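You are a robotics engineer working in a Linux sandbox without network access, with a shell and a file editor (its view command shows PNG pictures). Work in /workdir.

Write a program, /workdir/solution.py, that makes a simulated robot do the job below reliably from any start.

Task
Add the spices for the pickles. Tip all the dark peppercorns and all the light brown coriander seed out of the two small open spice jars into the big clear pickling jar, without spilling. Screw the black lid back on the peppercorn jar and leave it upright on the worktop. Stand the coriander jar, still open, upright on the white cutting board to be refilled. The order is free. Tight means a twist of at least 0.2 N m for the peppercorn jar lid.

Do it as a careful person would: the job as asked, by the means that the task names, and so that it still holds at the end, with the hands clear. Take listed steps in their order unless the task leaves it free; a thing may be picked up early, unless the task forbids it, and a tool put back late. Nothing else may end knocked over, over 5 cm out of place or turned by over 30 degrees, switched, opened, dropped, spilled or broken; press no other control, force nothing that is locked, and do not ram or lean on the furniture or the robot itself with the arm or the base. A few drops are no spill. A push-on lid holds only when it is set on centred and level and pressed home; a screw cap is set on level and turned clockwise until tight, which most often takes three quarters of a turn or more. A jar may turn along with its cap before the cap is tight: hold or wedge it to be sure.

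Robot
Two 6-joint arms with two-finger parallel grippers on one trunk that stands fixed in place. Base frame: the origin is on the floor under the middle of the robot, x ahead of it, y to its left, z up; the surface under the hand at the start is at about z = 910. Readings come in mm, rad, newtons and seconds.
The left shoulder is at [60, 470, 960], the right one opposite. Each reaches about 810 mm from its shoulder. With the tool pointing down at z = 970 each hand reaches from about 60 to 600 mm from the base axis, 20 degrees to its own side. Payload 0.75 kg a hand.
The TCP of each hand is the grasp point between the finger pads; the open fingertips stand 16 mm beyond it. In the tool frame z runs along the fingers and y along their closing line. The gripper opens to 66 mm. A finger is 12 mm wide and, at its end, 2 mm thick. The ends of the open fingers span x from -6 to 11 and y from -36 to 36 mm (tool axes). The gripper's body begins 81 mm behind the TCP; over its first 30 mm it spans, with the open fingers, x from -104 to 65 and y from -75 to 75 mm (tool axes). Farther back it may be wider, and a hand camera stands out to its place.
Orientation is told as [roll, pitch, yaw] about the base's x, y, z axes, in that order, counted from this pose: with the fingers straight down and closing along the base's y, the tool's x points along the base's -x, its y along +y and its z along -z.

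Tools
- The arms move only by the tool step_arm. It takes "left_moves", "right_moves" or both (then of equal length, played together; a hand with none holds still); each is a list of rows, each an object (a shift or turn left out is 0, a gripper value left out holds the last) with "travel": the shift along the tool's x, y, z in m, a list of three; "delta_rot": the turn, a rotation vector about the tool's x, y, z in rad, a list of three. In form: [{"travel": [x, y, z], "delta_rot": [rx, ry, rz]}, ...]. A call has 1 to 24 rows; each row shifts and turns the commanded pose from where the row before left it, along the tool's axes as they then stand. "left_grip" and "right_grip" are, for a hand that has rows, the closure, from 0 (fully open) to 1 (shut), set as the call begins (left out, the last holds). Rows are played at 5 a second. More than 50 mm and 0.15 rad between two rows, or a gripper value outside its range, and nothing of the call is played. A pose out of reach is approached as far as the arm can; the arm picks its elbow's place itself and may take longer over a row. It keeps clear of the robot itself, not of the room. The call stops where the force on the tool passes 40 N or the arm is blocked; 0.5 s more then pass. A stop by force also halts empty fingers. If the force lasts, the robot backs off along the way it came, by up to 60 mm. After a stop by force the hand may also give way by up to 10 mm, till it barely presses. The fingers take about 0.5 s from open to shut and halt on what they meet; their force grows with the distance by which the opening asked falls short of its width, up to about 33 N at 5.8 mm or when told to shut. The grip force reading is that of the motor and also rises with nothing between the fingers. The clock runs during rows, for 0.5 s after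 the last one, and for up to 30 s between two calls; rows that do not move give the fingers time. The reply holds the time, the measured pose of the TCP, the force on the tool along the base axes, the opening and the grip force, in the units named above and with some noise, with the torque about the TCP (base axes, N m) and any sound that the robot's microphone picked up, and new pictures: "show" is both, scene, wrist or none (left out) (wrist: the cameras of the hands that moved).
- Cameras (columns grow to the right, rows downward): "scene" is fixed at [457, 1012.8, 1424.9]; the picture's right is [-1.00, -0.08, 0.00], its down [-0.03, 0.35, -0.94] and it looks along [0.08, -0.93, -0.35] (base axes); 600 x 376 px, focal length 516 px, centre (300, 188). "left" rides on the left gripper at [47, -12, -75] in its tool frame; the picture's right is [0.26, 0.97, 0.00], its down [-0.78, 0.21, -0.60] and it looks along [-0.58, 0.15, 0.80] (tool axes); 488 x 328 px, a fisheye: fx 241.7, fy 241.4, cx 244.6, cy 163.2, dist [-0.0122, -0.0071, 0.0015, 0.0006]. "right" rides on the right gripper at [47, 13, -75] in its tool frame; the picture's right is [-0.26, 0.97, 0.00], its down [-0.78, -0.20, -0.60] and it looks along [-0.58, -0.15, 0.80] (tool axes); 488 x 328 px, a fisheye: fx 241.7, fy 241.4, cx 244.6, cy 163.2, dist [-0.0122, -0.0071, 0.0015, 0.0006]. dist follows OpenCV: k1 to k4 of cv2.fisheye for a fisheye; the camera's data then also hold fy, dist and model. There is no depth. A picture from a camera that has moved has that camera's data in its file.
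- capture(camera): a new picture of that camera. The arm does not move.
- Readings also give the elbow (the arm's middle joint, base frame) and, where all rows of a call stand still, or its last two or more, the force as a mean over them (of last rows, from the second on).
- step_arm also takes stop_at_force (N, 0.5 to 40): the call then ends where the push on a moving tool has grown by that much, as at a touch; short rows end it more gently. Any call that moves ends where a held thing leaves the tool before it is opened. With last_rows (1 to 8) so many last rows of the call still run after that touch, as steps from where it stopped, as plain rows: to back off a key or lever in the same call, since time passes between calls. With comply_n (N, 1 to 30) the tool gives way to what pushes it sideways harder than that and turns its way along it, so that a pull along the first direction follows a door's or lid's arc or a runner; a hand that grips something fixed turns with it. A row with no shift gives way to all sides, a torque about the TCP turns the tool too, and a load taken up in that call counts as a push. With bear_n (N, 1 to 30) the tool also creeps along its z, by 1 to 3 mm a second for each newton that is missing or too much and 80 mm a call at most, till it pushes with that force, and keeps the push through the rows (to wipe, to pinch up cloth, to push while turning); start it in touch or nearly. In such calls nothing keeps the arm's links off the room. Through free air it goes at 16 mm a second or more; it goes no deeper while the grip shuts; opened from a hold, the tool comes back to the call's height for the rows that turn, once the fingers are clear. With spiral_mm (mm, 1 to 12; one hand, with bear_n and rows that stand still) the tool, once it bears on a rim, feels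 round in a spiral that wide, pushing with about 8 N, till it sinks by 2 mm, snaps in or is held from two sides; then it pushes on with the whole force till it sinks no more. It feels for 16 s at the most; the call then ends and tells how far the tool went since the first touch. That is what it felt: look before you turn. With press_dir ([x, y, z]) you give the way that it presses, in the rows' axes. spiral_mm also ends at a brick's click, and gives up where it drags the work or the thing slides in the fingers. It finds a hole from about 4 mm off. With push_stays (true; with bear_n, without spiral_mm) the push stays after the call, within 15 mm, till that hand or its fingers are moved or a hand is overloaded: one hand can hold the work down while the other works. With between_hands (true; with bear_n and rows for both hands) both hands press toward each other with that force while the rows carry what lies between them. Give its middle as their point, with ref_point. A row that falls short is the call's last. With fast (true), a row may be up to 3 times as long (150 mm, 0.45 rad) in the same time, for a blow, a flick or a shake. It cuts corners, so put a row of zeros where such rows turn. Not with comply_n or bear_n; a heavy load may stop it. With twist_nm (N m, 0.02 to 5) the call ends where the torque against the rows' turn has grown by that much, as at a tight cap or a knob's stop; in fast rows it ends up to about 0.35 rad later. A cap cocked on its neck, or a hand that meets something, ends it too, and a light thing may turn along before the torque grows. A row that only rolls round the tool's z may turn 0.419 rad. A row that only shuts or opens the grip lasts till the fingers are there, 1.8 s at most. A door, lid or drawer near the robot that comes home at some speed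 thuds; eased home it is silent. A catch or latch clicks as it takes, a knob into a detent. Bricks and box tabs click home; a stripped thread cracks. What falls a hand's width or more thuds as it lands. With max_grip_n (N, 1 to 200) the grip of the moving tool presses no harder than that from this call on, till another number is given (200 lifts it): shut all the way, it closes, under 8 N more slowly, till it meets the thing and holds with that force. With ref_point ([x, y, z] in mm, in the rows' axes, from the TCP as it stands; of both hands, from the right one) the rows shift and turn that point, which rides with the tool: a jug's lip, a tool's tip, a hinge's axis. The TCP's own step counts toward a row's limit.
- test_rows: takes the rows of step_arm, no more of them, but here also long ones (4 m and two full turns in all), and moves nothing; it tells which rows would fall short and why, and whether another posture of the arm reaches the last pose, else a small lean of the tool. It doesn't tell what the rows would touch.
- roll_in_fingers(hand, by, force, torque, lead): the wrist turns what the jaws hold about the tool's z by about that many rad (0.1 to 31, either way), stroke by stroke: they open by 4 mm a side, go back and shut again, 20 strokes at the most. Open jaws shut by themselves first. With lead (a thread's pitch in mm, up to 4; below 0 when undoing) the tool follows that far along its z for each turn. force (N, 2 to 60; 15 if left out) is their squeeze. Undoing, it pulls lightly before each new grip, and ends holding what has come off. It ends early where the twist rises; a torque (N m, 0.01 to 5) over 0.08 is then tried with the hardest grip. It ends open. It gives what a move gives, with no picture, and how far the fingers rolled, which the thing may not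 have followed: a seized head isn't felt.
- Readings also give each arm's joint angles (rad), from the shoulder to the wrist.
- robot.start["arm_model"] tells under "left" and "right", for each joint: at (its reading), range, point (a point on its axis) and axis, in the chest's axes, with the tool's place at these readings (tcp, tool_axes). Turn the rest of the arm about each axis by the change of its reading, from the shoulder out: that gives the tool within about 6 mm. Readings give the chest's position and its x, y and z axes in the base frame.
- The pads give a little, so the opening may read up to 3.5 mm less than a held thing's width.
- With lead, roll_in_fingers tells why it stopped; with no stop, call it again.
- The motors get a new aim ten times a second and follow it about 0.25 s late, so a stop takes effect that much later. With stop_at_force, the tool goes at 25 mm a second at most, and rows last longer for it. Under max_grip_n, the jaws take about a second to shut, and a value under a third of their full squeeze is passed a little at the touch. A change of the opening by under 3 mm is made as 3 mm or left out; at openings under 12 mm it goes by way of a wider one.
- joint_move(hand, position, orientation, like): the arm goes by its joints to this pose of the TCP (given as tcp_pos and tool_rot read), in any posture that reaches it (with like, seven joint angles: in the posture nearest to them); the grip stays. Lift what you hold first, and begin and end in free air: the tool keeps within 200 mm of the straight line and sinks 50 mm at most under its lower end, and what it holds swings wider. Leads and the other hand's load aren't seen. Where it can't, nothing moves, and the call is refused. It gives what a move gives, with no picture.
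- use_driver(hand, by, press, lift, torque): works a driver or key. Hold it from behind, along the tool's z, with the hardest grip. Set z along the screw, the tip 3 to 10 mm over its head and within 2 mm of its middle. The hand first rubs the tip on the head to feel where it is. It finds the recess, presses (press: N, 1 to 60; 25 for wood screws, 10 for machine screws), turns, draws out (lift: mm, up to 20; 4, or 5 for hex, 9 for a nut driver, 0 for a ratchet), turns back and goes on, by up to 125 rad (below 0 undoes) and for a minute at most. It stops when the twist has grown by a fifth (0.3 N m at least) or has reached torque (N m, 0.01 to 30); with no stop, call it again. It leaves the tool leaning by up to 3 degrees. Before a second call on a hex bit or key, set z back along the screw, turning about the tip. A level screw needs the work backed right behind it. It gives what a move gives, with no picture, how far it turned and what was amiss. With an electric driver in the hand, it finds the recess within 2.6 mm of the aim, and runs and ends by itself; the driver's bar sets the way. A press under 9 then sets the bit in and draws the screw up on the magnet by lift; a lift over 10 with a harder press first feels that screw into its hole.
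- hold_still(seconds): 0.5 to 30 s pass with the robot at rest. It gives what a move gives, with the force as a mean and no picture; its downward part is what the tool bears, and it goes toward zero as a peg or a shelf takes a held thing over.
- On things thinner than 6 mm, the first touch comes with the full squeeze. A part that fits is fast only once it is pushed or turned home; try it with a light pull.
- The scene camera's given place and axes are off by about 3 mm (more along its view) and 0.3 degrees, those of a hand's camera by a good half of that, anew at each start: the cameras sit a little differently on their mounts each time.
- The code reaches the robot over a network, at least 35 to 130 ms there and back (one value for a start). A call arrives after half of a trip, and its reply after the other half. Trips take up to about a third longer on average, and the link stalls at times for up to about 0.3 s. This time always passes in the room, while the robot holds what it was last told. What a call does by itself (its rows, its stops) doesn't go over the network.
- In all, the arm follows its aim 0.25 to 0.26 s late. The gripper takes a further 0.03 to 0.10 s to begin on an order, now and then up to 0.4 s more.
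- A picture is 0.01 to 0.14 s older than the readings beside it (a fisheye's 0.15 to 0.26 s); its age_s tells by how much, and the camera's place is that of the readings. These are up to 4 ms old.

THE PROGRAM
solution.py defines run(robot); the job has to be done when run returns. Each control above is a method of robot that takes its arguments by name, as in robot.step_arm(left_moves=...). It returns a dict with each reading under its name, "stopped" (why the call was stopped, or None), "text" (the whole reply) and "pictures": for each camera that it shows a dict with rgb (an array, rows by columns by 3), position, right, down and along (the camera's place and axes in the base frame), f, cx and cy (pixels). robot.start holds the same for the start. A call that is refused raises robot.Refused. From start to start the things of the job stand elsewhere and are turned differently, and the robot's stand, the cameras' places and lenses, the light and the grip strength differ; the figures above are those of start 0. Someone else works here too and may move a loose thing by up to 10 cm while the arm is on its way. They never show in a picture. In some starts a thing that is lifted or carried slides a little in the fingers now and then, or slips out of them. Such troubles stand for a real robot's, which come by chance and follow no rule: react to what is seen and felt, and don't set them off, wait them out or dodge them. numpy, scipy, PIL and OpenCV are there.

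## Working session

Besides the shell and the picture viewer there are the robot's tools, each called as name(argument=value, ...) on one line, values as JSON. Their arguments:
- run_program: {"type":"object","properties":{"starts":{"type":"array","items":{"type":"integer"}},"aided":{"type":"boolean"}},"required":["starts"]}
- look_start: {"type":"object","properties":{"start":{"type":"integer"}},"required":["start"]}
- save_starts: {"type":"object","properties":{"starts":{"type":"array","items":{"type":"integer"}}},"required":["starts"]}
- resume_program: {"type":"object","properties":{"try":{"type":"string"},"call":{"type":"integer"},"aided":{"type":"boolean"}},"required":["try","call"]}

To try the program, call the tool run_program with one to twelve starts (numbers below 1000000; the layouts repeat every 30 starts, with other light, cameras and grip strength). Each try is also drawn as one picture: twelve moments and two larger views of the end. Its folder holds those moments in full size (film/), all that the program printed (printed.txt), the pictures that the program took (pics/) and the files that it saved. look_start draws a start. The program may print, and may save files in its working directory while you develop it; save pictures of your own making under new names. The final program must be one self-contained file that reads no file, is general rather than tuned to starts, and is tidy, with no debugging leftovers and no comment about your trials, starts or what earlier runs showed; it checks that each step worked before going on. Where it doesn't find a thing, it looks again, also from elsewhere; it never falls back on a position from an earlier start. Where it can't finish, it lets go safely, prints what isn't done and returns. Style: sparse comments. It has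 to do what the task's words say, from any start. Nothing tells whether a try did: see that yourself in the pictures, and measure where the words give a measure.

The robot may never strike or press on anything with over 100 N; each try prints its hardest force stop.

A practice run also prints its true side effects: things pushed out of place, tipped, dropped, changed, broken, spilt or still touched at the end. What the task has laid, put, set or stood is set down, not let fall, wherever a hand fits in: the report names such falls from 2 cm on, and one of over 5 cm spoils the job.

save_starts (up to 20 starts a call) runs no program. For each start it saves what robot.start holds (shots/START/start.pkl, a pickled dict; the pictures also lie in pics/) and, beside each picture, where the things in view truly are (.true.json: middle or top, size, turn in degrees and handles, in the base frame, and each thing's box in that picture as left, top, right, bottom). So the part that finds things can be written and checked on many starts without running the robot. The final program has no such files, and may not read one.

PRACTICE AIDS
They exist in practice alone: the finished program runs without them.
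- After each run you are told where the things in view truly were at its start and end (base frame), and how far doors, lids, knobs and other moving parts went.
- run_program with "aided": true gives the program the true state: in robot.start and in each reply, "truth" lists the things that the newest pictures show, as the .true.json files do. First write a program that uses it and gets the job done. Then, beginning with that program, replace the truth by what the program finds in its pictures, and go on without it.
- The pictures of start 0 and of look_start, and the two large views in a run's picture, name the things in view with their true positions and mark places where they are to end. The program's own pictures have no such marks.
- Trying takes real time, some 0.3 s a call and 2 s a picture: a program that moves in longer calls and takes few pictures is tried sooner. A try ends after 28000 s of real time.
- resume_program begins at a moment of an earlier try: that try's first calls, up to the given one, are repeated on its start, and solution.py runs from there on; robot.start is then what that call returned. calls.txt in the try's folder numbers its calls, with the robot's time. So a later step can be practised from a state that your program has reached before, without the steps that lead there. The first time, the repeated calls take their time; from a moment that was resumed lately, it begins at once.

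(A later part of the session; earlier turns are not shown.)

```bash
cd /workdir/dev; cat src/a_geom.py src/c_arm.py src/e_plan.py
```

```text
"""Tip two spice jars into the pickling jar, cap the peppercorn jar, stand the other on the board.

Lengths are in mm. The arms are first calibrated on the worktop's own pattern; all later places are
in that corrected frame.
"""
import functools
import itertools
import math

import cv2
import numpy as np
from scipy import ndimage, optimize
from scipy.spatial.transform import Rotation

DEG = math.pi / 180
AHEAD, _, UP = np.eye(3)
FINGERS_DOWN = np.diag([-1.0, 1.0, -1.0])
TOP = 910.0


class Trouble(Exception):
    """A step cannot be done or did not work."""


# ---------------------------------------------------------------- geometry

def unit(v):
    v = np.asarray(v, float)
    return v / np.linalg.norm(v, axis=-1, keepdims=True)


def rot(v):
    return cv2.Rodrigues(np.array(v, float))[0]


def rotvec(R):
    return Rotation.from_matrix(R).as_rotvec()


def pose(R, p):
    T = np.eye(4)
    T[:3, :3] = R
    T[:3, 3] = p
    return T


def inv(T):
    return pose(T[:3, :3].T, -T[:3, :3].T @ T[:3, 3])


def apply(T, points):
    return np.asarray(points, float) @ T[:3, :3].T + T[:3, 3]


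def shifted(T, d):
    return pose(T[:3, :3], T[:3, 3] + d)


def nudged(T, d):
    return pose(rot(d[3:]) @ T[:3, :3], T[:3, 3] + d[:3])


def difference(A, B):
    """The shift and turn that `nudged` needs to bring B to A."""
    return np.r_[A[:3, 3] - B[:3, 3], rotvec(A[:3, :3] @ B[:3, :3].T)]


def at(xy, height):
    return np.array([xy[0], xy[1], TOP + height])


def heading(azimuth):
    return np.array([math.cos(azimuth), math.sin(azimuth), 0.0])


def tool_frame(azimuth, dip, roll=0.0):
    """Fingers toward `azimuth` and `dip` below level; at roll 0 the hand camera is underneath."""
    return rot(UP * azimuth) @ rot([0, dip + math.pi / 2, 0]) @ rot(UP * roll)


def line(A, B, step=20.0, turn=0.1):
    """Poses from A (left out) straight to B."""
    d = difference(B, A)
    n = max(1, math.ceil(np.linalg.norm(d[:3]) / step), math.ceil(np.linalg.norm(d[3:]) / turn))
    return [nudged(A, d * k / n) for k in range(1, n + 1)]


def about_y(a):
    c, s = math.cos(a), math.sin(a)
    return np.array([[c, 0, s], [0, 1, 0], [-s, 0, c]])


def about_z(a):
    c, s = math.cos(a), math.sin(a)
    return np.array([[c, -s, 0], [s, c, 0], [0, 0, 1]])


class Chain:
    """An elbow-up arm with a spherical wrist.

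    Angles: heading, upper arm from the vertical, elbow, forearm roll, wrist bend, tool roll.
    """

    def __init__(self, model, chest):
        joints = [k for k, axis in enumerate(model["axis"]) if np.linalg.norm(axis) > 0.5]
        points = np.array(model["point"])[joints] + chest
        tcp = np.array(model["tcp"]) + chest
        self.shoulder = points[1]
        self.upper, self.fore, self.tool = np.linalg.norm(
            np.diff([points[1], points[2], points[4], tcp], axis=0), axis=1)
        u, _, vt = np.linalg.svd(np.array(model["tool_axes"]).T)
        self.home = self.inverse(pose(u @ vt, tcp))
        turns = np.array([rotvec(self.forward(self.home + 0.1 * step)[:3, :3] @ (u @ vt).T)
                          for step in np.eye(6)])
        self.sign = np.sign(np.sum(turns * np.array(model["axis"])[joints], axis=1))
        self.joints, self.rest = joints, np.array(model["at"])
        self.low, self.high = np.sort(self.from_readings(np.transpose(model["range"])), axis=0)

    def from_readings(self, readings):
        return self.home + self.sign * (readings - self.rest)[..., self.joints]

    def links(self, a):
        """Elbow, wrist and tool pose."""
        plane = about_z(a[0])
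        elbow = self.shoulder + self.upper * (plane @ about_y(a[1]))[:, 2]
        forearm = plane @ about_y(a[1] + a[2])
        wrist = elbow + self.fore * forearm[:, 2]
        R = forearm @ about_z(a[3]) @ about_y(a[4]) @ about_z(a[5])
        return elbow, wrist, pose(R, wrist + self.tool * R[:, 2])

    def forward(self, a):
        return self.links(a)[2]

    def inverse(self, T):
        """Angles with the wrist bent forward; out of reach, the elbow comes back straight."""
        x, y, z = T[:3, 3] - self.tool * T[:3, 2] - self.shoulder
        out = math.hypot(x, y)
        cosine = (out ** 2 + z ** 2 - self.upper ** 2 - self.fore ** 2) / (2 * self.upper * self.fore)
        elbow = math.acos(max(-1.0, min(1.0, cosine)))
        lean = math.atan2(out, z) - math.atan2(self.fore * math.sin(elbow),
                                               self.upper + self.fore * math.cos(elbow))
        W = (about_z(math.atan2(y, x)) @ about_y(lean + elbow)).T @ T[:3, :3]
        return np.array([math.atan2(y, x), lean, elbow, math.atan2(W[1, 2], W[0, 2]),
                         math.acos(max(-1.0, min(1.0, W[2, 2]))), math.atan2(W[2, 1], -W[2, 0])])


# ---------------------------------------------------------------- one arm

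DROOP = np.array([0, 13, -4, 0, 5, 0]) / 1000   # how far each joint rests from its aim, rad
STICK = np.array([2.5, 13, 6, 3, 4, 3]) / 1000  # and how far friction holds it back
RUN_UP = np.array([4, 8, 8, 8, 8, 8]) / 1000
OPEN = 66.0
HAND = np.array(                                # balls that cover the open hand: tool x, y, z, radius
    [(x, side * y, z, radius) for side in (-1, 1) for x, y, z, radius in (
        (1, 35, 10, 6), (0, 39, -5, 7), (0, 46, -22, 13), (0, 66, -36, 13), (0, 53, -45, 21), (0, 51, -68, 22),
        (50, 12, -85, 24), (-15, 20, -97, 19), (15, 20, -97, 19), (-17, 60, -95, 23), (17, 60, -95, 23))]
    + [(-85, 0, -115, 32), (-50, 0, -120, 25), (0, 0, -130, 35), (0, 0, -165, 38), (0, 0, -200, 38)], float)


def sweep(first, last):
    """Even steps of the joints."""
    n = max(1, math.ceil(np.linalg.norm((last - first) * [16, 16, 12, 9, 9, 8])))
    return np.linspace(first, last, n + 1)[1:]


def backed(T, distance):
    return shifted(T, -distance * T[:3, 2])


def stack(thing, T):
    """Balls that cover a thing with its foot at the pose T."""
    core = np.outer(np.linspace(thing.radius - 4, thing.height - thing.radius + 4, 3), UP)
    return np.c_[apply(T, core), [thing.radius] * 3]


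class Arm:
    """One arm, steered in the corrected frame. `held` is its load's pose in the tool's frame."""

    def __init__(self, robot, name):
        start = robot.start
        self.robot, self.name = robot, name
        self.chain = Chain(start["arm_model"][name], np.array(start["chest position"]))
        self.side = float(np.sign(self.chain.shoulder[1]))
        self.error = np.zeros(len(ERROR_SPREAD))
        self.window = self.load = self.held = self.gripped = None
        self.note(start)
        self.forget_aim()
        picture = start["pictures"][name]
        u, _, vt = np.linalg.svd(np.column_stack([picture[k] for k in ("right", "down", "along")]))
        self.mount = inv(self.read) @ pose(u @ vt, picture["position"])

    def note(self, reply):
        self.reply = reply
        turn = Rotation.from_euler("xyz", reply[self.name + "_tool_rot"]).as_matrix()
        self.read = pose(turn @ FINGERS_DOWN, reply[self.name + "_tcp_pos"])
        fine, coarse = self.chain.inverse(self.read), self.chain.from_readings(reply[self.name + "_joint angles"])
        self.angles = fine if np.abs(fine - coarse).max() < 0.1 else coarse  # near a singular posture they differ
        self.width, self.squeeze = reply[self.name + "_gripper_width"], reply[self.name + "_finger_force"]

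    def foot(self, error):
        R = rot(error[9:12])
        return pose(R, self.chain.shoulder - R @ self.chain.shoulder + error[6:9])

    def tool(self, angles=None, error=None):
        """Where the tool truly is when the motors read these angles."""
        angles = self.angles if angles is None else angles
        error = self.error if error is None else error
        return self.foot(error) @ self.chain.forward(angles + error[:6])

    def camera(self, angles, error=None):
        error = self.error if error is None else error
        return self.tool(angles, error) @ nudged(self.mount, error[12:])

    def solve(self, T):
        """The motor angles that put the tool truly at T."""
        return self.chain.inverse(inv(self.foot(self.error)) @ T) - self.error[:6]

    def bearing(self, point):
        return math.atan2(point[1] - self.chain.shoulder[1], point[0] - self.chain.shoulder[0])

    def distance(self, point):
        return float(np.linalg.norm((point - self.chain.shoulder)[:2]))

    def slack(self, path):
        """How far, in hundredths of a rad, a path keeps from joint limits and singular postures."""
        path = np.array(path)
        if len(path) > 1 and np.abs(np.diff(path, axis=0)).max() > 1.2:
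            return -100.0
        true = path + self.error[:6]
        out = self.chain.upper * np.sin(true[:, 1]) + self.chain.fore * np.sin(true[:, 1] + true[:, 2])
        return 100 * min((path - self.chain.low).min(), (self.chain.high - path).min(),
                         (true[:, 2].min() - 0.1) / 2, true[:, 4].min() - 0.12, (out.min() - 55) / 150)

    def can_follow(self, path):
        return self.slack([self.goal, *path]) >= min(-10, self.slack([self.goal]) - 2)

    def balls(self, angles, width=OPEN):
        """Balls that cover the arm and the hand: x, y, z, radius."""
        elbow, wrist, T = self.chain.links(angles + self.error[:6])
        hand = HAND[:, :3] - np.outer(np.sign(HAND[:, 1]) * (HAND[:, 2] > -80), [0, (OPEN - width) / 2, 0])
        centres = np.vstack([self.chain.shoulder + np.outer([0.4, 0.6, 0.8], elbow - self.chain.shoulder),
                             elbow + np.outer(np.arange(6) / 6, wrist - elbow), apply(T, hand)])
        return np.c_[apply(self.foot(self.error), centres), np.r_[[55] * 4, [40] * 5, HAND[:, 3]]]

    def bulk(self, angles=None):
        """The same with the fingers as they are, and with the load."""
        angles = self.goal if angles is None else angles
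        balls = self.balls(angles, self.width)
        return np.vstack([balls, stack(self.load, self.tool(angles) @ self.held)]) if self.load else balls

    def forget_aim(self):
        """After the robot has steered by itself, carry on from where the tool stands."""
        self.goal, self.aim = self.angles, self.read
        self.way, self.trim = np.zeros(6), DROOP.copy()

    def rows(self, path):
        """Rows through these motor angles, each aimed past its goal by the joints' friction."""
        if not self.can_follow(path):
            raise Trouble(f"the {self.name} arm cannot reach where it is to go")
        rows = []
        for angles in path:
            change = angles - self.goal
            self.way = np.where(np.abs(change) > 4e-4, np.sign(change), self.way)
            self.goal = angles
            for T in line(self.aim, self.chain.forward(angles - DROOP + self.way * STICK + self.trim), 48, 0.145):
                step = inv(self.aim) @ T
                rows.append({"travel": (step[:3, 3] / 1000).tolist(), "delta_rot": rotvec(step[:3, :3]).tolist()})
                self.aim = T
        return rows

    def feel(self, rows, **options):
        """Play rows that may be ended early; says whether they were."""
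        for k in range(0, len(rows), 24):
            self.note(self.robot.step_arm(**{self.name + "_moves": rows[k:k + 24]}, **options))
            if self.reply["stopped"] or "out of reach" in self.reply["text"]:
                self.forget_aim()
                return True
        return False

    def play(self, rows, **options):
        if self.feel(rows, **options):
            raise Trouble(self.reply["stopped"] or f"the {self.name} arm fell short")
        if self.load and not self.holds():
            self.note(self.robot.hold_still(seconds=0.7))
            if not self.holds():
                raise Trouble(f"the {self.load.name} has slipped out of the fingers")

    def follow(self, poses):
        self.play(self.rows([self.solve(T) for T in poses]))

    def move(self, T, step=20.0):
        self.follow(line(self.tool(self.goal), T, step))

    def settle(self, within=1.5):
        """Correct the aim until the tool stands at its goal, with the joints always coming from the same side."""
        goal, start = self.goal, self.goal - self.way * RUN_UP
        for _ in range(4):
            off = difference(self.tool(goal), self.tool())
            if np.linalg.norm(off[:3]) < within and np.linalg.norm(off[3:]) < within * 0.5 * DEG:
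                break
            self.trim = np.clip(self.trim + goal - self.angles, -0.06, 0.06)
            self.play(self.rows([start, start, goal]))

    def parked(self):
        return np.abs(self.goal - self.chain.home).max() < 0.05

    def holds(self):
        return self.squeeze > 8 and abs(self.width - self.gripped) < 4

    def shut(self, thing):
        """Close the fingers; says whether they have met something as wide as the thing."""
        self.play([{}] * 3, **{self.name + "_grip": 1.0})
        self.gripped = self.width
        return self.holds() and -6 < self.width - 2 * thing.radius < 3

    def open(self):
        self.load = None
        for _ in range(3):
            self.feel([{}] * 3, **{self.name + "_grip": 0.0})
            if self.width > OPEN - 3:
                return
        raise Trouble(f"the {self.name} hand does not open")

    def look(self):
        self.play([{}], show="wrist")
        return View(self.reply["pictures"][self.name], self, self.angles)


# ---------------------------------------------------------------- planning

APPROACH = 70.0  # the straight way in to a grip
LIFT = 40.0
ENOUGH = 9.0     # margins are mm of clearance or hundredths of a rad of joint travel, whichever is less
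TIGHTEST = -5.0  # where nothing else is possible: the drums and the clutter are drawn generously
GOOD = 18.0
AMPLE = 30.0


def grip(dip, height, beyond=0.0):
    """A standing thing's pose in the tool, with the point at `height` on its axis `beyond` the TCP."""
    return inv(backed(pose(tool_frame(0, dip * DEG), height * UP), beyond))


POURING_GRIPS = [grip(20, 52), grip(27, 52), grip(34, 52)]
MOVING_GRIPS = POURING_GRIPS + [grip(45, 55), grip(56, 56)]
HOLDING_GRIP = grip(5, 63, 5)
RAISING_GRIPS = [grip(20, 50, 8), grip(33, 50, 8), grip(46, 52, 8), grip(5, 62, 8)]
REACHING_GRIPS = [grip(-18, 48, 8), grip(-32, 46, 8), grip(-45, 44, 8)]  # a jar held so can only be laid down
TURNING_GRIP = grip(90, 8, 11.5)
LID_GRIPS = [TURNING_GRIP, grip(104, 8.5, 11.5), grip(118, 9, 11.5), grip(70, 9, 11.5)]
LOOK_ROLL, FULL_ROLL = 62, 170


def tipped(held, mouth, azimuth, roll):
    """The tool's pose with its jar rolled by so many degrees and the lip just short of the mouth's middle."""
    R = tool_frame(azimuth, np.interp(abs(roll), [0, 120, FULL_ROLL], [10, 10, 3]) * DEG, roll * DEG)
    axis = R @ held[:3, 2]
    lip = R @ apply(held, 93 * UP) - 15 * (UP - axis * axis[2])
    short = np.interp(abs(roll), [0, LOOK_ROLL], [50, 0]) * heading(azimuth) + 18 * axis
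    height = np.interp(abs(roll), [0, LOOK_ROLL, 100, 130, FULL_ROLL], [275, 275, 262, 260, 291])
    return pose(R, at(mouth - short - lip, height))


def choose(spots, *ratings):
    """The first spot that all ratings give a good margin, else the best one; and that margin."""
    best = None, 0.0
    for foot in spots:
        margin = AMPLE
        for rating in ratings:
            if margin > best[1]:
                margin = min(margin, rating(foot))
        if margin > best[1]:
            best = foot, margin
        if margin > GOOD:
            break
    return best


class Planner:
    def __init__(self, arms, things):
        self.arms, self.things = arms, things
        self.room = None
        self.blocked = []  # places where a thing could not be set down

    def other(self, arm):
        return self.arms[1 - self.arms.index(arm)]

    def gaps(self, balls, ignore=(), floor=False, beside=None):
        """For each row of balls, its least distance from the room, the things and the balls `beside`."""
        centres, radii = balls[..., :3], balls[..., 3]

        def gap(out, top, weight=1.0):
            up = centres[..., 2] - top
            free = np.hypot(np.maximum(out, 0), np.maximum(up, 0)) + np.minimum(np.maximum(out, up), 0) - radii
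            return np.maximum(free, weight * free)

        gaps = [gap(read_map(self.room.to_clutter, centres), TOP + CLUTTER_HEIGHT)]
        if floor:
            gaps += [gap(0, TOP), gap(read_map(self.room.to_board, centres), TOP + BOARD_HEIGHT)]
        for thing in self.things:
            if thing.foot is not None and thing not in ignore and all(arm.load is not thing for arm in self.arms):
                gaps += [gap(np.linalg.norm((centres - point)[..., :2], axis=-1) - radius, top, weight)
                         for point, radius, top, weight in thing.drums()]
        if beside is not None:
            apart = np.linalg.norm(centres[..., None, :] - beside[:, :3], axis=-1) - beside[:, 3]
            gaps.append(apart.min(axis=-1) - radii)
        return np.min(gaps, axis=0).min(axis=-1)

    def margin(self, arm, poses, ignore=(), beside=None, width=OPEN):
        path = [arm.solve(T) for T in poses]
        slack = arm.slack(path)
        if slack < 0:
            return slack - AMPLE
        balls = np.array([arm.balls(angles, width) for angles in path])
        return min(slack, AMPLE, self.gaps(balls, ignore, beside=beside).min())

    def stance(self, arm, foot, held, ignore, beside=None, axis=UP):
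        """The best margin for this grip of a thing at this foot, and the tool's pose for it."""
        lying = axis[2] < 0.5
        if lying:
            side = unit(np.cross(UP, axis))
            R = np.column_stack([np.cross(side, axis), side, axis])
        else:
            R = about_z(arm.bearing(foot))

        def option(turn):
            T = pose(R @ about_z(turn), foot) @ inv(held)
            margin = self.margin(arm, [backed(T, APPROACH), T, shifted(T, LIFT * UP)], ignore, beside)
            return margin - abs(turn), turn, margin, T

        if lying:
            return max(map(option, np.array([-21, -14, -7, 0, 7, 14, 21]) * DEG))[2:]
        turn = max(map(option, np.arange(-180, 180, 12) * DEG))[1]
        return max(map(option, turn + np.array([-8, -4, 0, 4, 8]) * DEG))[2:]

    def best_grip(self, arm, foot, grips, ignore, beside=None, axis=UP):
        """Margin, grip and tool pose; a later grip has to be clearly better than an earlier one."""
        best = None
        for held in grips:
            margin, T = self.stance(arm, foot, held, ignore, beside, axis)
            if best is None or margin > best[0] + 3:
                best = margin, held, T
            if best[0] > GOOD:
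                break
        return best

    def pouring(self, arm, held, jar):
        """The best margin for pouring into the jar, the tool's azimuth and the way to roll."""
        options = []
        for turn, way in itertools.product(np.arange(-1.2, 1.21, 0.1), (-1, 1)):
            azimuth = arm.bearing(jar.foot) + turn
            poses = [tipped(held, jar.foot, azimuth, way * roll) for roll in np.linspace(0, FULL_ROLL + 10, 9)]
            margin = arm.slack([arm.solve(T) for T in poses])
            options.append((min(margin, AMPLE) - 3 * abs(turn), margin, azimuth, way))
        return max(options)[1:]

    def stroke(self, arm, foot, ignore, holder, spare=0.0):
        """The longest clockwise run of headings through which the hand can turn a lid on a jar at this foot."""
        runs = [[]]
        for roll in np.arange(160, -161, -10) * DEG:
            turn = arm.bearing(foot) + roll
            T = pose(about_z(turn), foot + (SEATED - 3) * UP) @ inv(TURNING_GRIP)
            if self.margin(arm, [shifted(T, 30 * UP), T], ignore, holder - [0, 0, 0, spare], 48) > ENOUGH + spare:
                runs[-1].append(turn)
            else:
                runs.append([])
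        return max(runs, key=len)[:19]

    def capping(self, turner, foot, ignore, spare=0.0):
        """The margin for one hand to hold a jar at this foot while the other turns its lid."""
        holder = self.other(turner)
        margin, T = self.stance(holder, foot, HOLDING_GRIP, ignore)
        if margin < ENOUGH:
            return margin
        headings = self.stroke(turner, foot, ignore, holder.balls(holder.solve(T), 46), spare)
        return min(margin, 1.5 * (len(headings) - 1))

    def spots(self, thing, near, ignore=()):
        """Free places on the worktop, the nearest to `near` first."""
        feet = WORKTOP.points()[::8, ::8].reshape(-1, 3)
        free = (read_map(self.room.to_edge, feet) > 45) & (read_map(self.room.to_board, feet) > 50)
        free &= self.gaps(np.c_[feet, np.full(len(feet), thing.radius)][:, None], [thing, *ignore]) > 35
        return sorted(self.unblocked(feet[free]), key=lambda foot: np.linalg.norm(foot - near))[:500]

    def board_spots(self):
        feet = WORKTOP.points(BOARD_HEIGHT)[::4, ::4].reshape(-1, 3)
        inside = read_map(self.room.on_board, feet)
        return self.unblocked(feet[np.argsort(-inside)[:np.sum(inside > 50)]], 25)

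    def unblocked(self, feet, distance=60):
        """The feet that are not near a blocked place, unless none would be left."""
        for place in self.blocked:
            away = np.linalg.norm(feet - place, axis=1) > distance
            feet = feet[away] if away.any() else feet
        return feet

    def viewpoints(self, arm, thing, beside):
        """Tool poses that show the thing between the fingers with nothing in the way, the best first."""
        point = thing.middle()
        options = []
        for turn, dip, far in itertools.product((0, -0.5, 0.5, -1, 1), (92, 78, 105, 68), (270, 330, 400, 470, 540)):
            R = tool_frame(arm.bearing(point) + turn, dip * DEG)
            eye = point - far * R @ [-0.7, 0, 0.714]
            T = pose(R, eye - R @ arm.mount[:3, 3])
            sight = np.c_[np.linspace(eye, point, 8)[:-1], np.linspace(5, 22, 7)][None]
            margin = self.margin(arm, [T], beside=beside)
            if margin > GOOD and self.gaps(sight, [thing], beside=self.other(arm).bulk())[0] > 0:
                options.append((margin - 6 * abs(turn) - 0.025 * (dip - 92) ** 2 - 0.08 * far, T))
        return [T for _, T in sorted(options, key=lambda option: -option[0])]

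    def exits(self, arm, angles):
        """Straight ways up from these angles."""
        T = arm.tool(angles)
        ways = [[angles]]
        slopes = UP, UP - 0.7 * heading(angles[0]), 0.6 * UP - T[:3, 2] * [1, 1, 0]
        for rise, way in itertools.product((60, 130, 210), slopes):
            ways.append([angles] + [arm.solve(P) for P in line(T, shifted(T, rise * way), 30)])
        return [way for way in ways if len(way) == 1 or arm.slack(way[1:]) > 2]

    def route(self, arm, goal):
        """The shortest of some ways to these angles that keeps clear of everything and spills nothing, or None."""
        paths = []
        for out, back in itertools.product(self.exits(arm, arm.goal), self.exits(arm, goal)):
            for vias in ([], [(out[-1] + back[-1]) / 2 - [0, 0.3, 0, 0, 0, 0]], [arm.chain.home]):
                stops = [out[-1], *vias, back[-1]]
                paths.append(np.vstack([out, *map(sweep, stops, stops[1:]), *back[-2::-1]]))
        beside = self.other(arm).bulk()
        upright = min(math.cos(35 * DEG), (arm.tool(arm.goal) @ arm.held)[2, 2] - 0.06) if arm.load else -1
        best = -AMPLE, None
        for path in sorted(paths, key=len):
            if not arm.can_follow(path):
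                continue
            if arm.load and arm.load.full and min((arm.tool(angles) @ arm.held)[2, 2] for angles in path) < upright:
                continue
            balls = np.array([arm.bulk(angles) for angles in path])
            gaps = self.gaps(balls, floor=True, beside=beside)
            gone = np.r_[0, np.cumsum(np.linalg.norm(np.diff(balls[..., :3], axis=0), axis=-1).max(axis=1))]
            need = np.minimum(AMPLE, np.minimum(gaps[0] + 0.12 * gone, gaps[-1] + 0.12 * (gone[-1] - gone)))
            spare = (gaps - need).min()
            if spare > best[0] and (spare > -ENOUGH or gaps.min() > ENOUGH):
                best = spare, path[1:]
            if spare > -3:
                break
        return best[1]
```

```bash
cd /workdir/dev; sed -n 1,340p src/f_job.py
```

```text
# ---------------------------------------------------------------- the job

SURVEY = [  # x, y to the arm's side, z, azimuth inward, dip, roll
    (380, 340, 1210, -30, 80, 120), (260, 550, 1320, 0, 60, 100), (440, 250, 1260, 10, 50, 120),
    (360, 110, 1280, 40, 50, 120), (330, 250, 1320, -10, 50, 110), (220, 60, 1250, 60, 60, -110),
    (400, 210, 1250, 100, 50, -120), (350, 240, 1310, 80, 50, -120)]
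TIGHT = 0.26  # N m beyond the twist of a freely turning lid
LYING = [  # flat, or propped on a lid
    unit(heading(azimuth * DEG) + rise * UP) for azimuth in range(0, 360, 20) for rise in (0, 0.24)]
PUT_ERROR = 6.0  # how far a thing may come to stand from where it was to be put


def around(foot, reach, cell=2.0):
    return Grid(foot[:2] - reach, foot[:2] + reach, cell)


class Job:
    def __init__(self, robot):
        self.robot = robot
        self.troubles = Trouble, robot.Refused, ValueError, LookupError, cv2.error
        self.arms = [Arm(robot, name) for name in ("left", "right")]
        self.big = pickling_jar()
        self.lid = small_lid("black lid", BLACK)
        self.coriander = spice_jar("coriander jar", GREEN)
        self.pepper = spice_jar("peppercorn jar", (-0.1, -0.2, 0.05))
        self.capped = capped_jar()  # takes the place of the lid and the peppercorn jar once they are joined
        self.things = [self.big, self.lid, small_lid("green lid", 0.6 * GREEN), self.coriander, self.pepper]
        for thing in self.things:
            thing.lost = True
        self.things.append(self.capped)
        self.coriander.full = self.pepper.full = True
        self.plan = Planner(self.arms, self.things)
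        self.surveys = self.failures = 0
        self.doubts = set()

    # ---- seeing

    def survey(self):
        """Look the worktop over, each time from other places, and find what is lost."""
        views = []
        shift = 30 * heading(2.4 * self.surveys) * (self.surveys > 0)
        self.surveys += 1
        for arm in self.arms:
            self.park(arm)
        for arm in self.arms:
            views.append(arm.look())
            for x, y, z, azimuth, dip, roll in SURVEY:
                R = tool_frame(-arm.side * azimuth * DEG, dip * DEG, arm.side * roll * DEG)
                arm.play(arm.rows(sweep(arm.goal, arm.solve(pose(R, shift + [x, arm.side * y, z])))))
                views.append(arm.look())
            arm.play(arm.rows(sweep(arm.goal, arm.chain.home)))
        if self.plan.room is None:
            self.plan.room = Room(views, calibrate(self.arms, views))
        jars = self.coriander, self.pepper
        may_be_swapped = all(jar.foot is None for jar in jars)
        for thing in self.things:
            if thing.lost:
                self.locate(thing, views, Grid((200, -680), (760, 560), 4.0), 0.55)
        if may_be_swapped and not any(jar.lost for jar in jars):
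            feet = [jar.foot for jar in jars]
            look = self.coriander.standing
            green = look.score(views, feet) - look.score(views, feet, tinted=False)
            self.pepper.foot, self.coriander.foot = (feet[k] for k in np.argsort(green))

    def search(self, thing, views, grid, ignore=(), axes=(UP,)):
        """The score, foot and axis with which the thing fits best at a free place on the grid."""
        room = self.plan.room
        places = room.support(grid.points().reshape(-1, 3))
        free = read_map(room.to_edge, places) > 0
        lying = len(axes) > 1
        if lying:
            free &= read_map(room.to_clutter, places) > 15
            ignore = [*ignore, *(other for other in self.things if other.height < thing.radius)]
        for other in self.things:
            if other is not thing and other not in ignore and self.rests(other):
                free &= np.linalg.norm((places - other.middle())[:, :2], axis=1) > 0.75 * (thing.radius + other.radius)
        places = places[free] if free.any() else places

        def best(places, axes):
            fits = []
            for axis, part in itertools.product(axes, np.array_split(places, 1 + len(places) // 8000)):
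                look = thing.look(axis)
                offset = lying * (thing.radius * UP - look.middle * axis * [1, 1, 0])
                scores = look.score(views, part + offset, axis)
                fits.append((scores.max(), part[np.argmax(scores)], axis, offset))
            return max(fits, key=lambda fit: fit[0])

        def refined(_, place, axis, offset):
            support = place[2]
            for shifts, turn in (1.5 * lattice(2, 2, 1), 6 * DEG), (0.4 * lattice(3, 3, 2), 2 * DEG):
                turns = lattice(2 * lying)[:, 0] * turn
                score, place, axis, offset = best(place + shifts, [about_z(a) @ axis for a in turns])
            return score, np.r_[place[:2], support] + offset, axis

        return max((refined(*best(places, [axis])) for axis in axes), key=lambda fit: fit[0] - 0.15 * fit[2][2])

    def rests(self, thing):
        return thing.foot is not None and not (thing.lost or thing.unsure or self.carrier(thing))

    def join(self, foot):
        self.capped.foot = foot
        for thing in self.pepper, self.lid:
            thing.foot, thing.unsure, thing.lost = None, False, False

    def locate(self, thing, views, grid, share):
        """Search the grid for the thing, down to a share of its sure score.

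        A jar may have fallen over; the lid may be on its jar or have come off it.
        """
        pepper, capped, lid = self.pepper, self.capped, self.lid
        if thing is lid and not pepper.full and self.rests(pepper) and not pepper.lies():
            near = around(pepper.foot, 12)
            score, foot, _ = self.search(capped, views, near, [pepper])
            if score > max(share * capped.sure, self.search(pepper, views, near)[0]):
                self.join(foot)
                return True
        either = thing is capped or thing is pepper and not pepper.full and (lid.unsure or lid.lost)
        forms = [pepper, capped] if either else [thing]
        score, foot, axis, form = max(((*self.search(form, views, grid, forms), form) for form in forms),
                                      key=lambda fit: fit[0])
        if score < thing.sure and thing.fallen and thing.foot is not None:
            fit, base, along = self.search(thing, views, grid, axes=LYING)
            confirmed = len(views) > 3 or thing.lies() and np.linalg.norm(
                base + along * thing.look(along).middle - thing.middle()) < 25
            if fit > max(score + 0.03, (1.15 if confirmed else 1.45) * share * thing.sure):
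                score, foot, axis, form = fit, base, along, thing
        if score < share * form.sure:
            return False
        if form is capped:
            self.join(foot)
        elif thing is capped:
            capped.foot, capped.unsure, capped.lost = None, False, False
            lid.foot, lid.unsure = foot, True
        form.foot, form.axis, form.unsure, form.lost = foot, axis, False, False
        return True

    def sight(self, thing, view):
        """Whether the view shows the thing standing about at its last place; a small thing's place is updated."""
        if thing is self.big:
            here, anywhere = (self.search(thing, [view], around(thing.foot, reach))[0] for reach in (6, 110))
            return here > max(0.1, anywhere - 0.04)
        score, foot, _ = self.search(thing, [view], around(thing.foot, 12))
        if score > thing.sure:
            thing.foot = foot
        return score > thing.sure

    def inspect(self, arm, thing, keep_free=()):
        """Look at the thing from above; unless it plainly stands in its place, look around it from several sides."""
        views, eyes, lay = [], [], thing.lies()
        for T in self.plan.viewpoints(arm, thing, np.vstack([self.plan.other(arm).bulk(), *keep_free])):
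            if len(views) < 3 and all(np.linalg.norm(T[:3, 3] - eye) > 90 for eye in eyes):
                eyes.append(T[:3, 3])
                self.travel(arm, T)
                views.append(arm.look())
                if not (thing.unsure or lay) and self.sight(thing, views[-1]):
                    return
        if not views:
            thing.lost = True
            raise Trouble(f"the {arm.name} hand cannot get a view of the {thing.name}")
        if not self.locate(thing, views, around(thing.middle(), 140, 2.5), 1.1 - 0.13 * len(views)):
            thing.lost = True
            self.pepper.unsure |= thing is self.lid and self.rests(self.pepper)  # it may have fallen on the lid
            raise Trouble(f"the {thing.name} is not seen where it was")
        if thing.foot is None:
            raise Trouble("the lid is not where it was thought to be")
        if thing.lies() and not lay:
            raise Trouble(f"the {thing.name} has fallen over")

    def look_around(self, arm, thing):
        """Make sure that the thing, and the spice jars that the hand has to pass there, have not been moved."""
        beside = self.plan.other(arm).bulk()
        near = [jar for jar in (self.pepper, self.coriander) if jar is not thing and self.rests(jar)
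                and np.linalg.norm(jar.foot - thing.foot) < 250 and self.plan.viewpoints(arm, jar, beside)]
        for each in thing, *near:
            planned = each.middle()
            self.inspect(arm, each)
            if np.linalg.norm(each.middle() - planned) > 25:
                raise Trouble(f"the {each.name} has been moved")

    def glance(self, arm, thing, least=0.15):
        """The thing's foot as a close view shows it; None if it is not about at its place."""
        view = arm.look()
        ahead = unit((thing.middle() - view.T[:3, 3]) * [1, 1, 0])
        shifts = lattice(5, 10, 3) @ [2 * ahead, np.cross(UP, ahead), 0.8 * UP]
        scores = thing.look(thing.axis).score([view], thing.foot + shifts, thing.axis)
        best = np.argmax(scores - 0.004 * np.linalg.norm(shifts, axis=1))
        if scores[best] < least or np.linalg.norm(shifts[best]) > 11:
            return None
        shift = shifts[best] * [1, 1, 0]
        if thing is self.lid:
            foot, sharpness = pinpoint(view, thing.foot + shift, LID_OUTLINE, (6, 6, 4))
            return foot if sharpness > 0.4 else None
        return thing.foot + (shift if thing.lies() else shift - ahead * (shift @ ahead))

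    def refit(self, arm, view):
        """See how far the load has slid in the fingers."""
        thing, T = arm.load, arm.tool(view.angles)
        if thing is self.lid:
            foot, sharpness = pinpoint(view, (T @ arm.held)[:3, 3], LID_OUTLINE, (7, 1, 7), 0.012)
            if sharpness > 0.2:
                arm.held = pose(arm.held[:3, :3], apply(inv(T), foot) * [1, 0, 1])
            return
        slides, place = np.arange(-16, 13), T @ arm.held
        scores = thing.standing.score([view], apply(place, np.outer(slides, UP)), place[:3, 2], tinted=False)
        best = np.argmax(scores - 0.003 * np.abs(slides))
        if scores[best] > 0.1:
            arm.held = shifted(arm.held, slides[best] * arm.held[:3, 2])

    # ---- moving things

    def travel(self, arm, T):
        other = self.plan.other(arm)
        path = self.plan.route(arm, arm.solve(T))
        if path is None and not other.load and not other.parked():
            aside = self.plan.route(other, other.chain.home)
            if aside is not None:
                other.play(other.rows(aside))
                path = self.plan.route(arm, arm.solve(T))
        if path is None:
            raise Trouble(f"the {arm.name} arm has no clear way")
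        arm.play(arm.rows(path))

    def park(self, arm):
        if arm.parked():
            return
        if self.plan.room:
            self.travel(arm, arm.tool(arm.chain.home))
        else:
            arm.play(arm.rows(sweep(arm.goal, arm.chain.home)))

    def take(self, arm, thing, grips):
        """Grip the thing where it stands, looking again at each stage of the way there."""
        other = self.plan.other(arm)
        if not other.load:
            self.park(other)
        if arm.load:
            self.release(arm)
        for _ in range(4):
            self.look_around(arm, thing)
            margin, held, T = self.plan.best_grip(arm, thing.foot, grips, [thing], other.bulk(), thing.axis)
            if margin < (2 if other.load else TIGHTEST - self.failures):
                raise Trouble(f"the {arm.name} hand has no room at the {thing.name}")
            self.travel(arm, backed(T, APPROACH))
            arm.settle(2.5)
            foot = self.glance(arm, thing)
            thing.unsure = foot is None
            if thing.unsure:
                continue
            aim = shifted(T, (foot - thing.foot) * [1, 1, 0])
            arm.move(backed(aim, APPROACH - 15))
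            arm.move(aim, 10)
            arm.settle()
            if not thing.lies():
                foot = self.glance(arm, thing, 0.09)
            if foot is not None:
                closer = shifted(T, (foot - thing.foot) * [1, 1, 0])
                if np.linalg.norm(closer - aim) > 2:
                    arm.move(closer)
                    arm.settle()
                if arm.shut(thing):
                    arm.load, arm.held = thing, pose(held[:3, :3], apply(inv(arm.tool()), foot) * [1, 0, 1])
                    thing.foot, thing.axis = self.resting_place(arm), UP
                    return
                arm.open()
            thing.unsure = True
            arm.move(backed(aim, APPROACH), 12)
        thing.lost = True
        raise Trouble(f"the {thing.name} could not be gripped")

    def pick(self, arm, thing, grips):
        self.take(arm, thing, grips)
        arm.move(shifted(arm.tool(arm.goal), LIFT * UP), 12)

    def let_go(self, arm):
        arm.open()
        arm.move(backed(arm.tool(arm.goal), APPROACH), 12)

    def put(self, arm, foot, axis):
        """Set the load down with this foot and axis, and see that it stays there."""
        thing = arm.load
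        margin, T = self.plan.stance(arm, foot, arm.held, [thing], self.plan.other(arm).bulk(), axis)
        if margin < 0:
            raise Trouble(f"the {thing.name} cannot be set down there")
        place = T @ arm.held
        try:
            self.travel(arm, shifted(T, LIFT * UP))
            self.refit(arm, arm.look())
            T = place @ inv(arm.held)
            arm.move(shifted(T, 10 * UP), 12)
            arm.settle()
            arm.move(shifted(T, (1 if thing is self.lid else -4) * UP), 4)
        except Trouble:
            if arm.holds():
                self.plan.blocked.append(foot)
            raise
        thing.foot, thing.axis = foot, axis
        self.let_go(arm)
        if self.glance(arm, thing) is None:
            self.inspect(arm, thing)

    def carrier(self, thing):
        return next((arm for arm in self.arms if arm.load is thing), None)

    def put_where(self, arm, spots, *ratings):
        thing, beside, axis = arm.load, self.plan.other(arm).bulk(), UP
        if arm.held[2, 2] > 0:
            axis = AHEAD
            spots = [spot + thing.radius * UP - thing.height / 2 * axis for spot in spots]
        foot, margin = choose(spots, lambda foot: self.plan.stance(arm, foot, arm.held, [thing], beside, axis)[0],
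                              *ratings)
        if margin < ENOUGH / 2:
            raise Trouble(f"there is no good place for the {thing.name}")
        self.put(arm, foot, axis)

    def bring(self, thing, grips, rating, near, first):
        """Unless the thing's place has a fair rating, move it to such a place, close to `near`."""
        arm = self.carrier(thing)
        if not arm:
            if rating(thing.foot) >= ENOUGH:
                return
            arm = max((first, self.plan.other(first)),
                      key=lambda arm: min(ENOUGH, self.plan.best_grip(arm, thing.foot, grips, [thing])[0]))
            self.pick(arm, thing, grips)
        self.put_where(arm, self.plan.spots(thing, near), rating)

    def fetch(self, arm, jar):
        """Get the jar into this hand; the other hand passes it over the worktop if it is out of reach."""
        if arm.load is not jar:
            self.bring(jar, MOVING_GRIPS, lambda foot: self.plan.best_grip(arm, foot, POURING_GRIPS, [jar])[0],
                       at((300, 0), 0), self.plan.other(arm))
            self.pick(arm, jar, POURING_GRIPS)

    def stand_up(self, jar):
        """Raise a fallen jar; where there is no room for that, it is first laid down nearer."""
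        def margin(arm, grips, foot=jar.foot, axis=jar.axis):
            return self.plan.best_grip(arm, foot, grips, [jar], axis=axis)[0]

        arm, reacher = (max(self.arms, key=lambda arm: margin(arm, grips)) for grips in (RAISING_GRIPS, REACHING_GRIPS))
```

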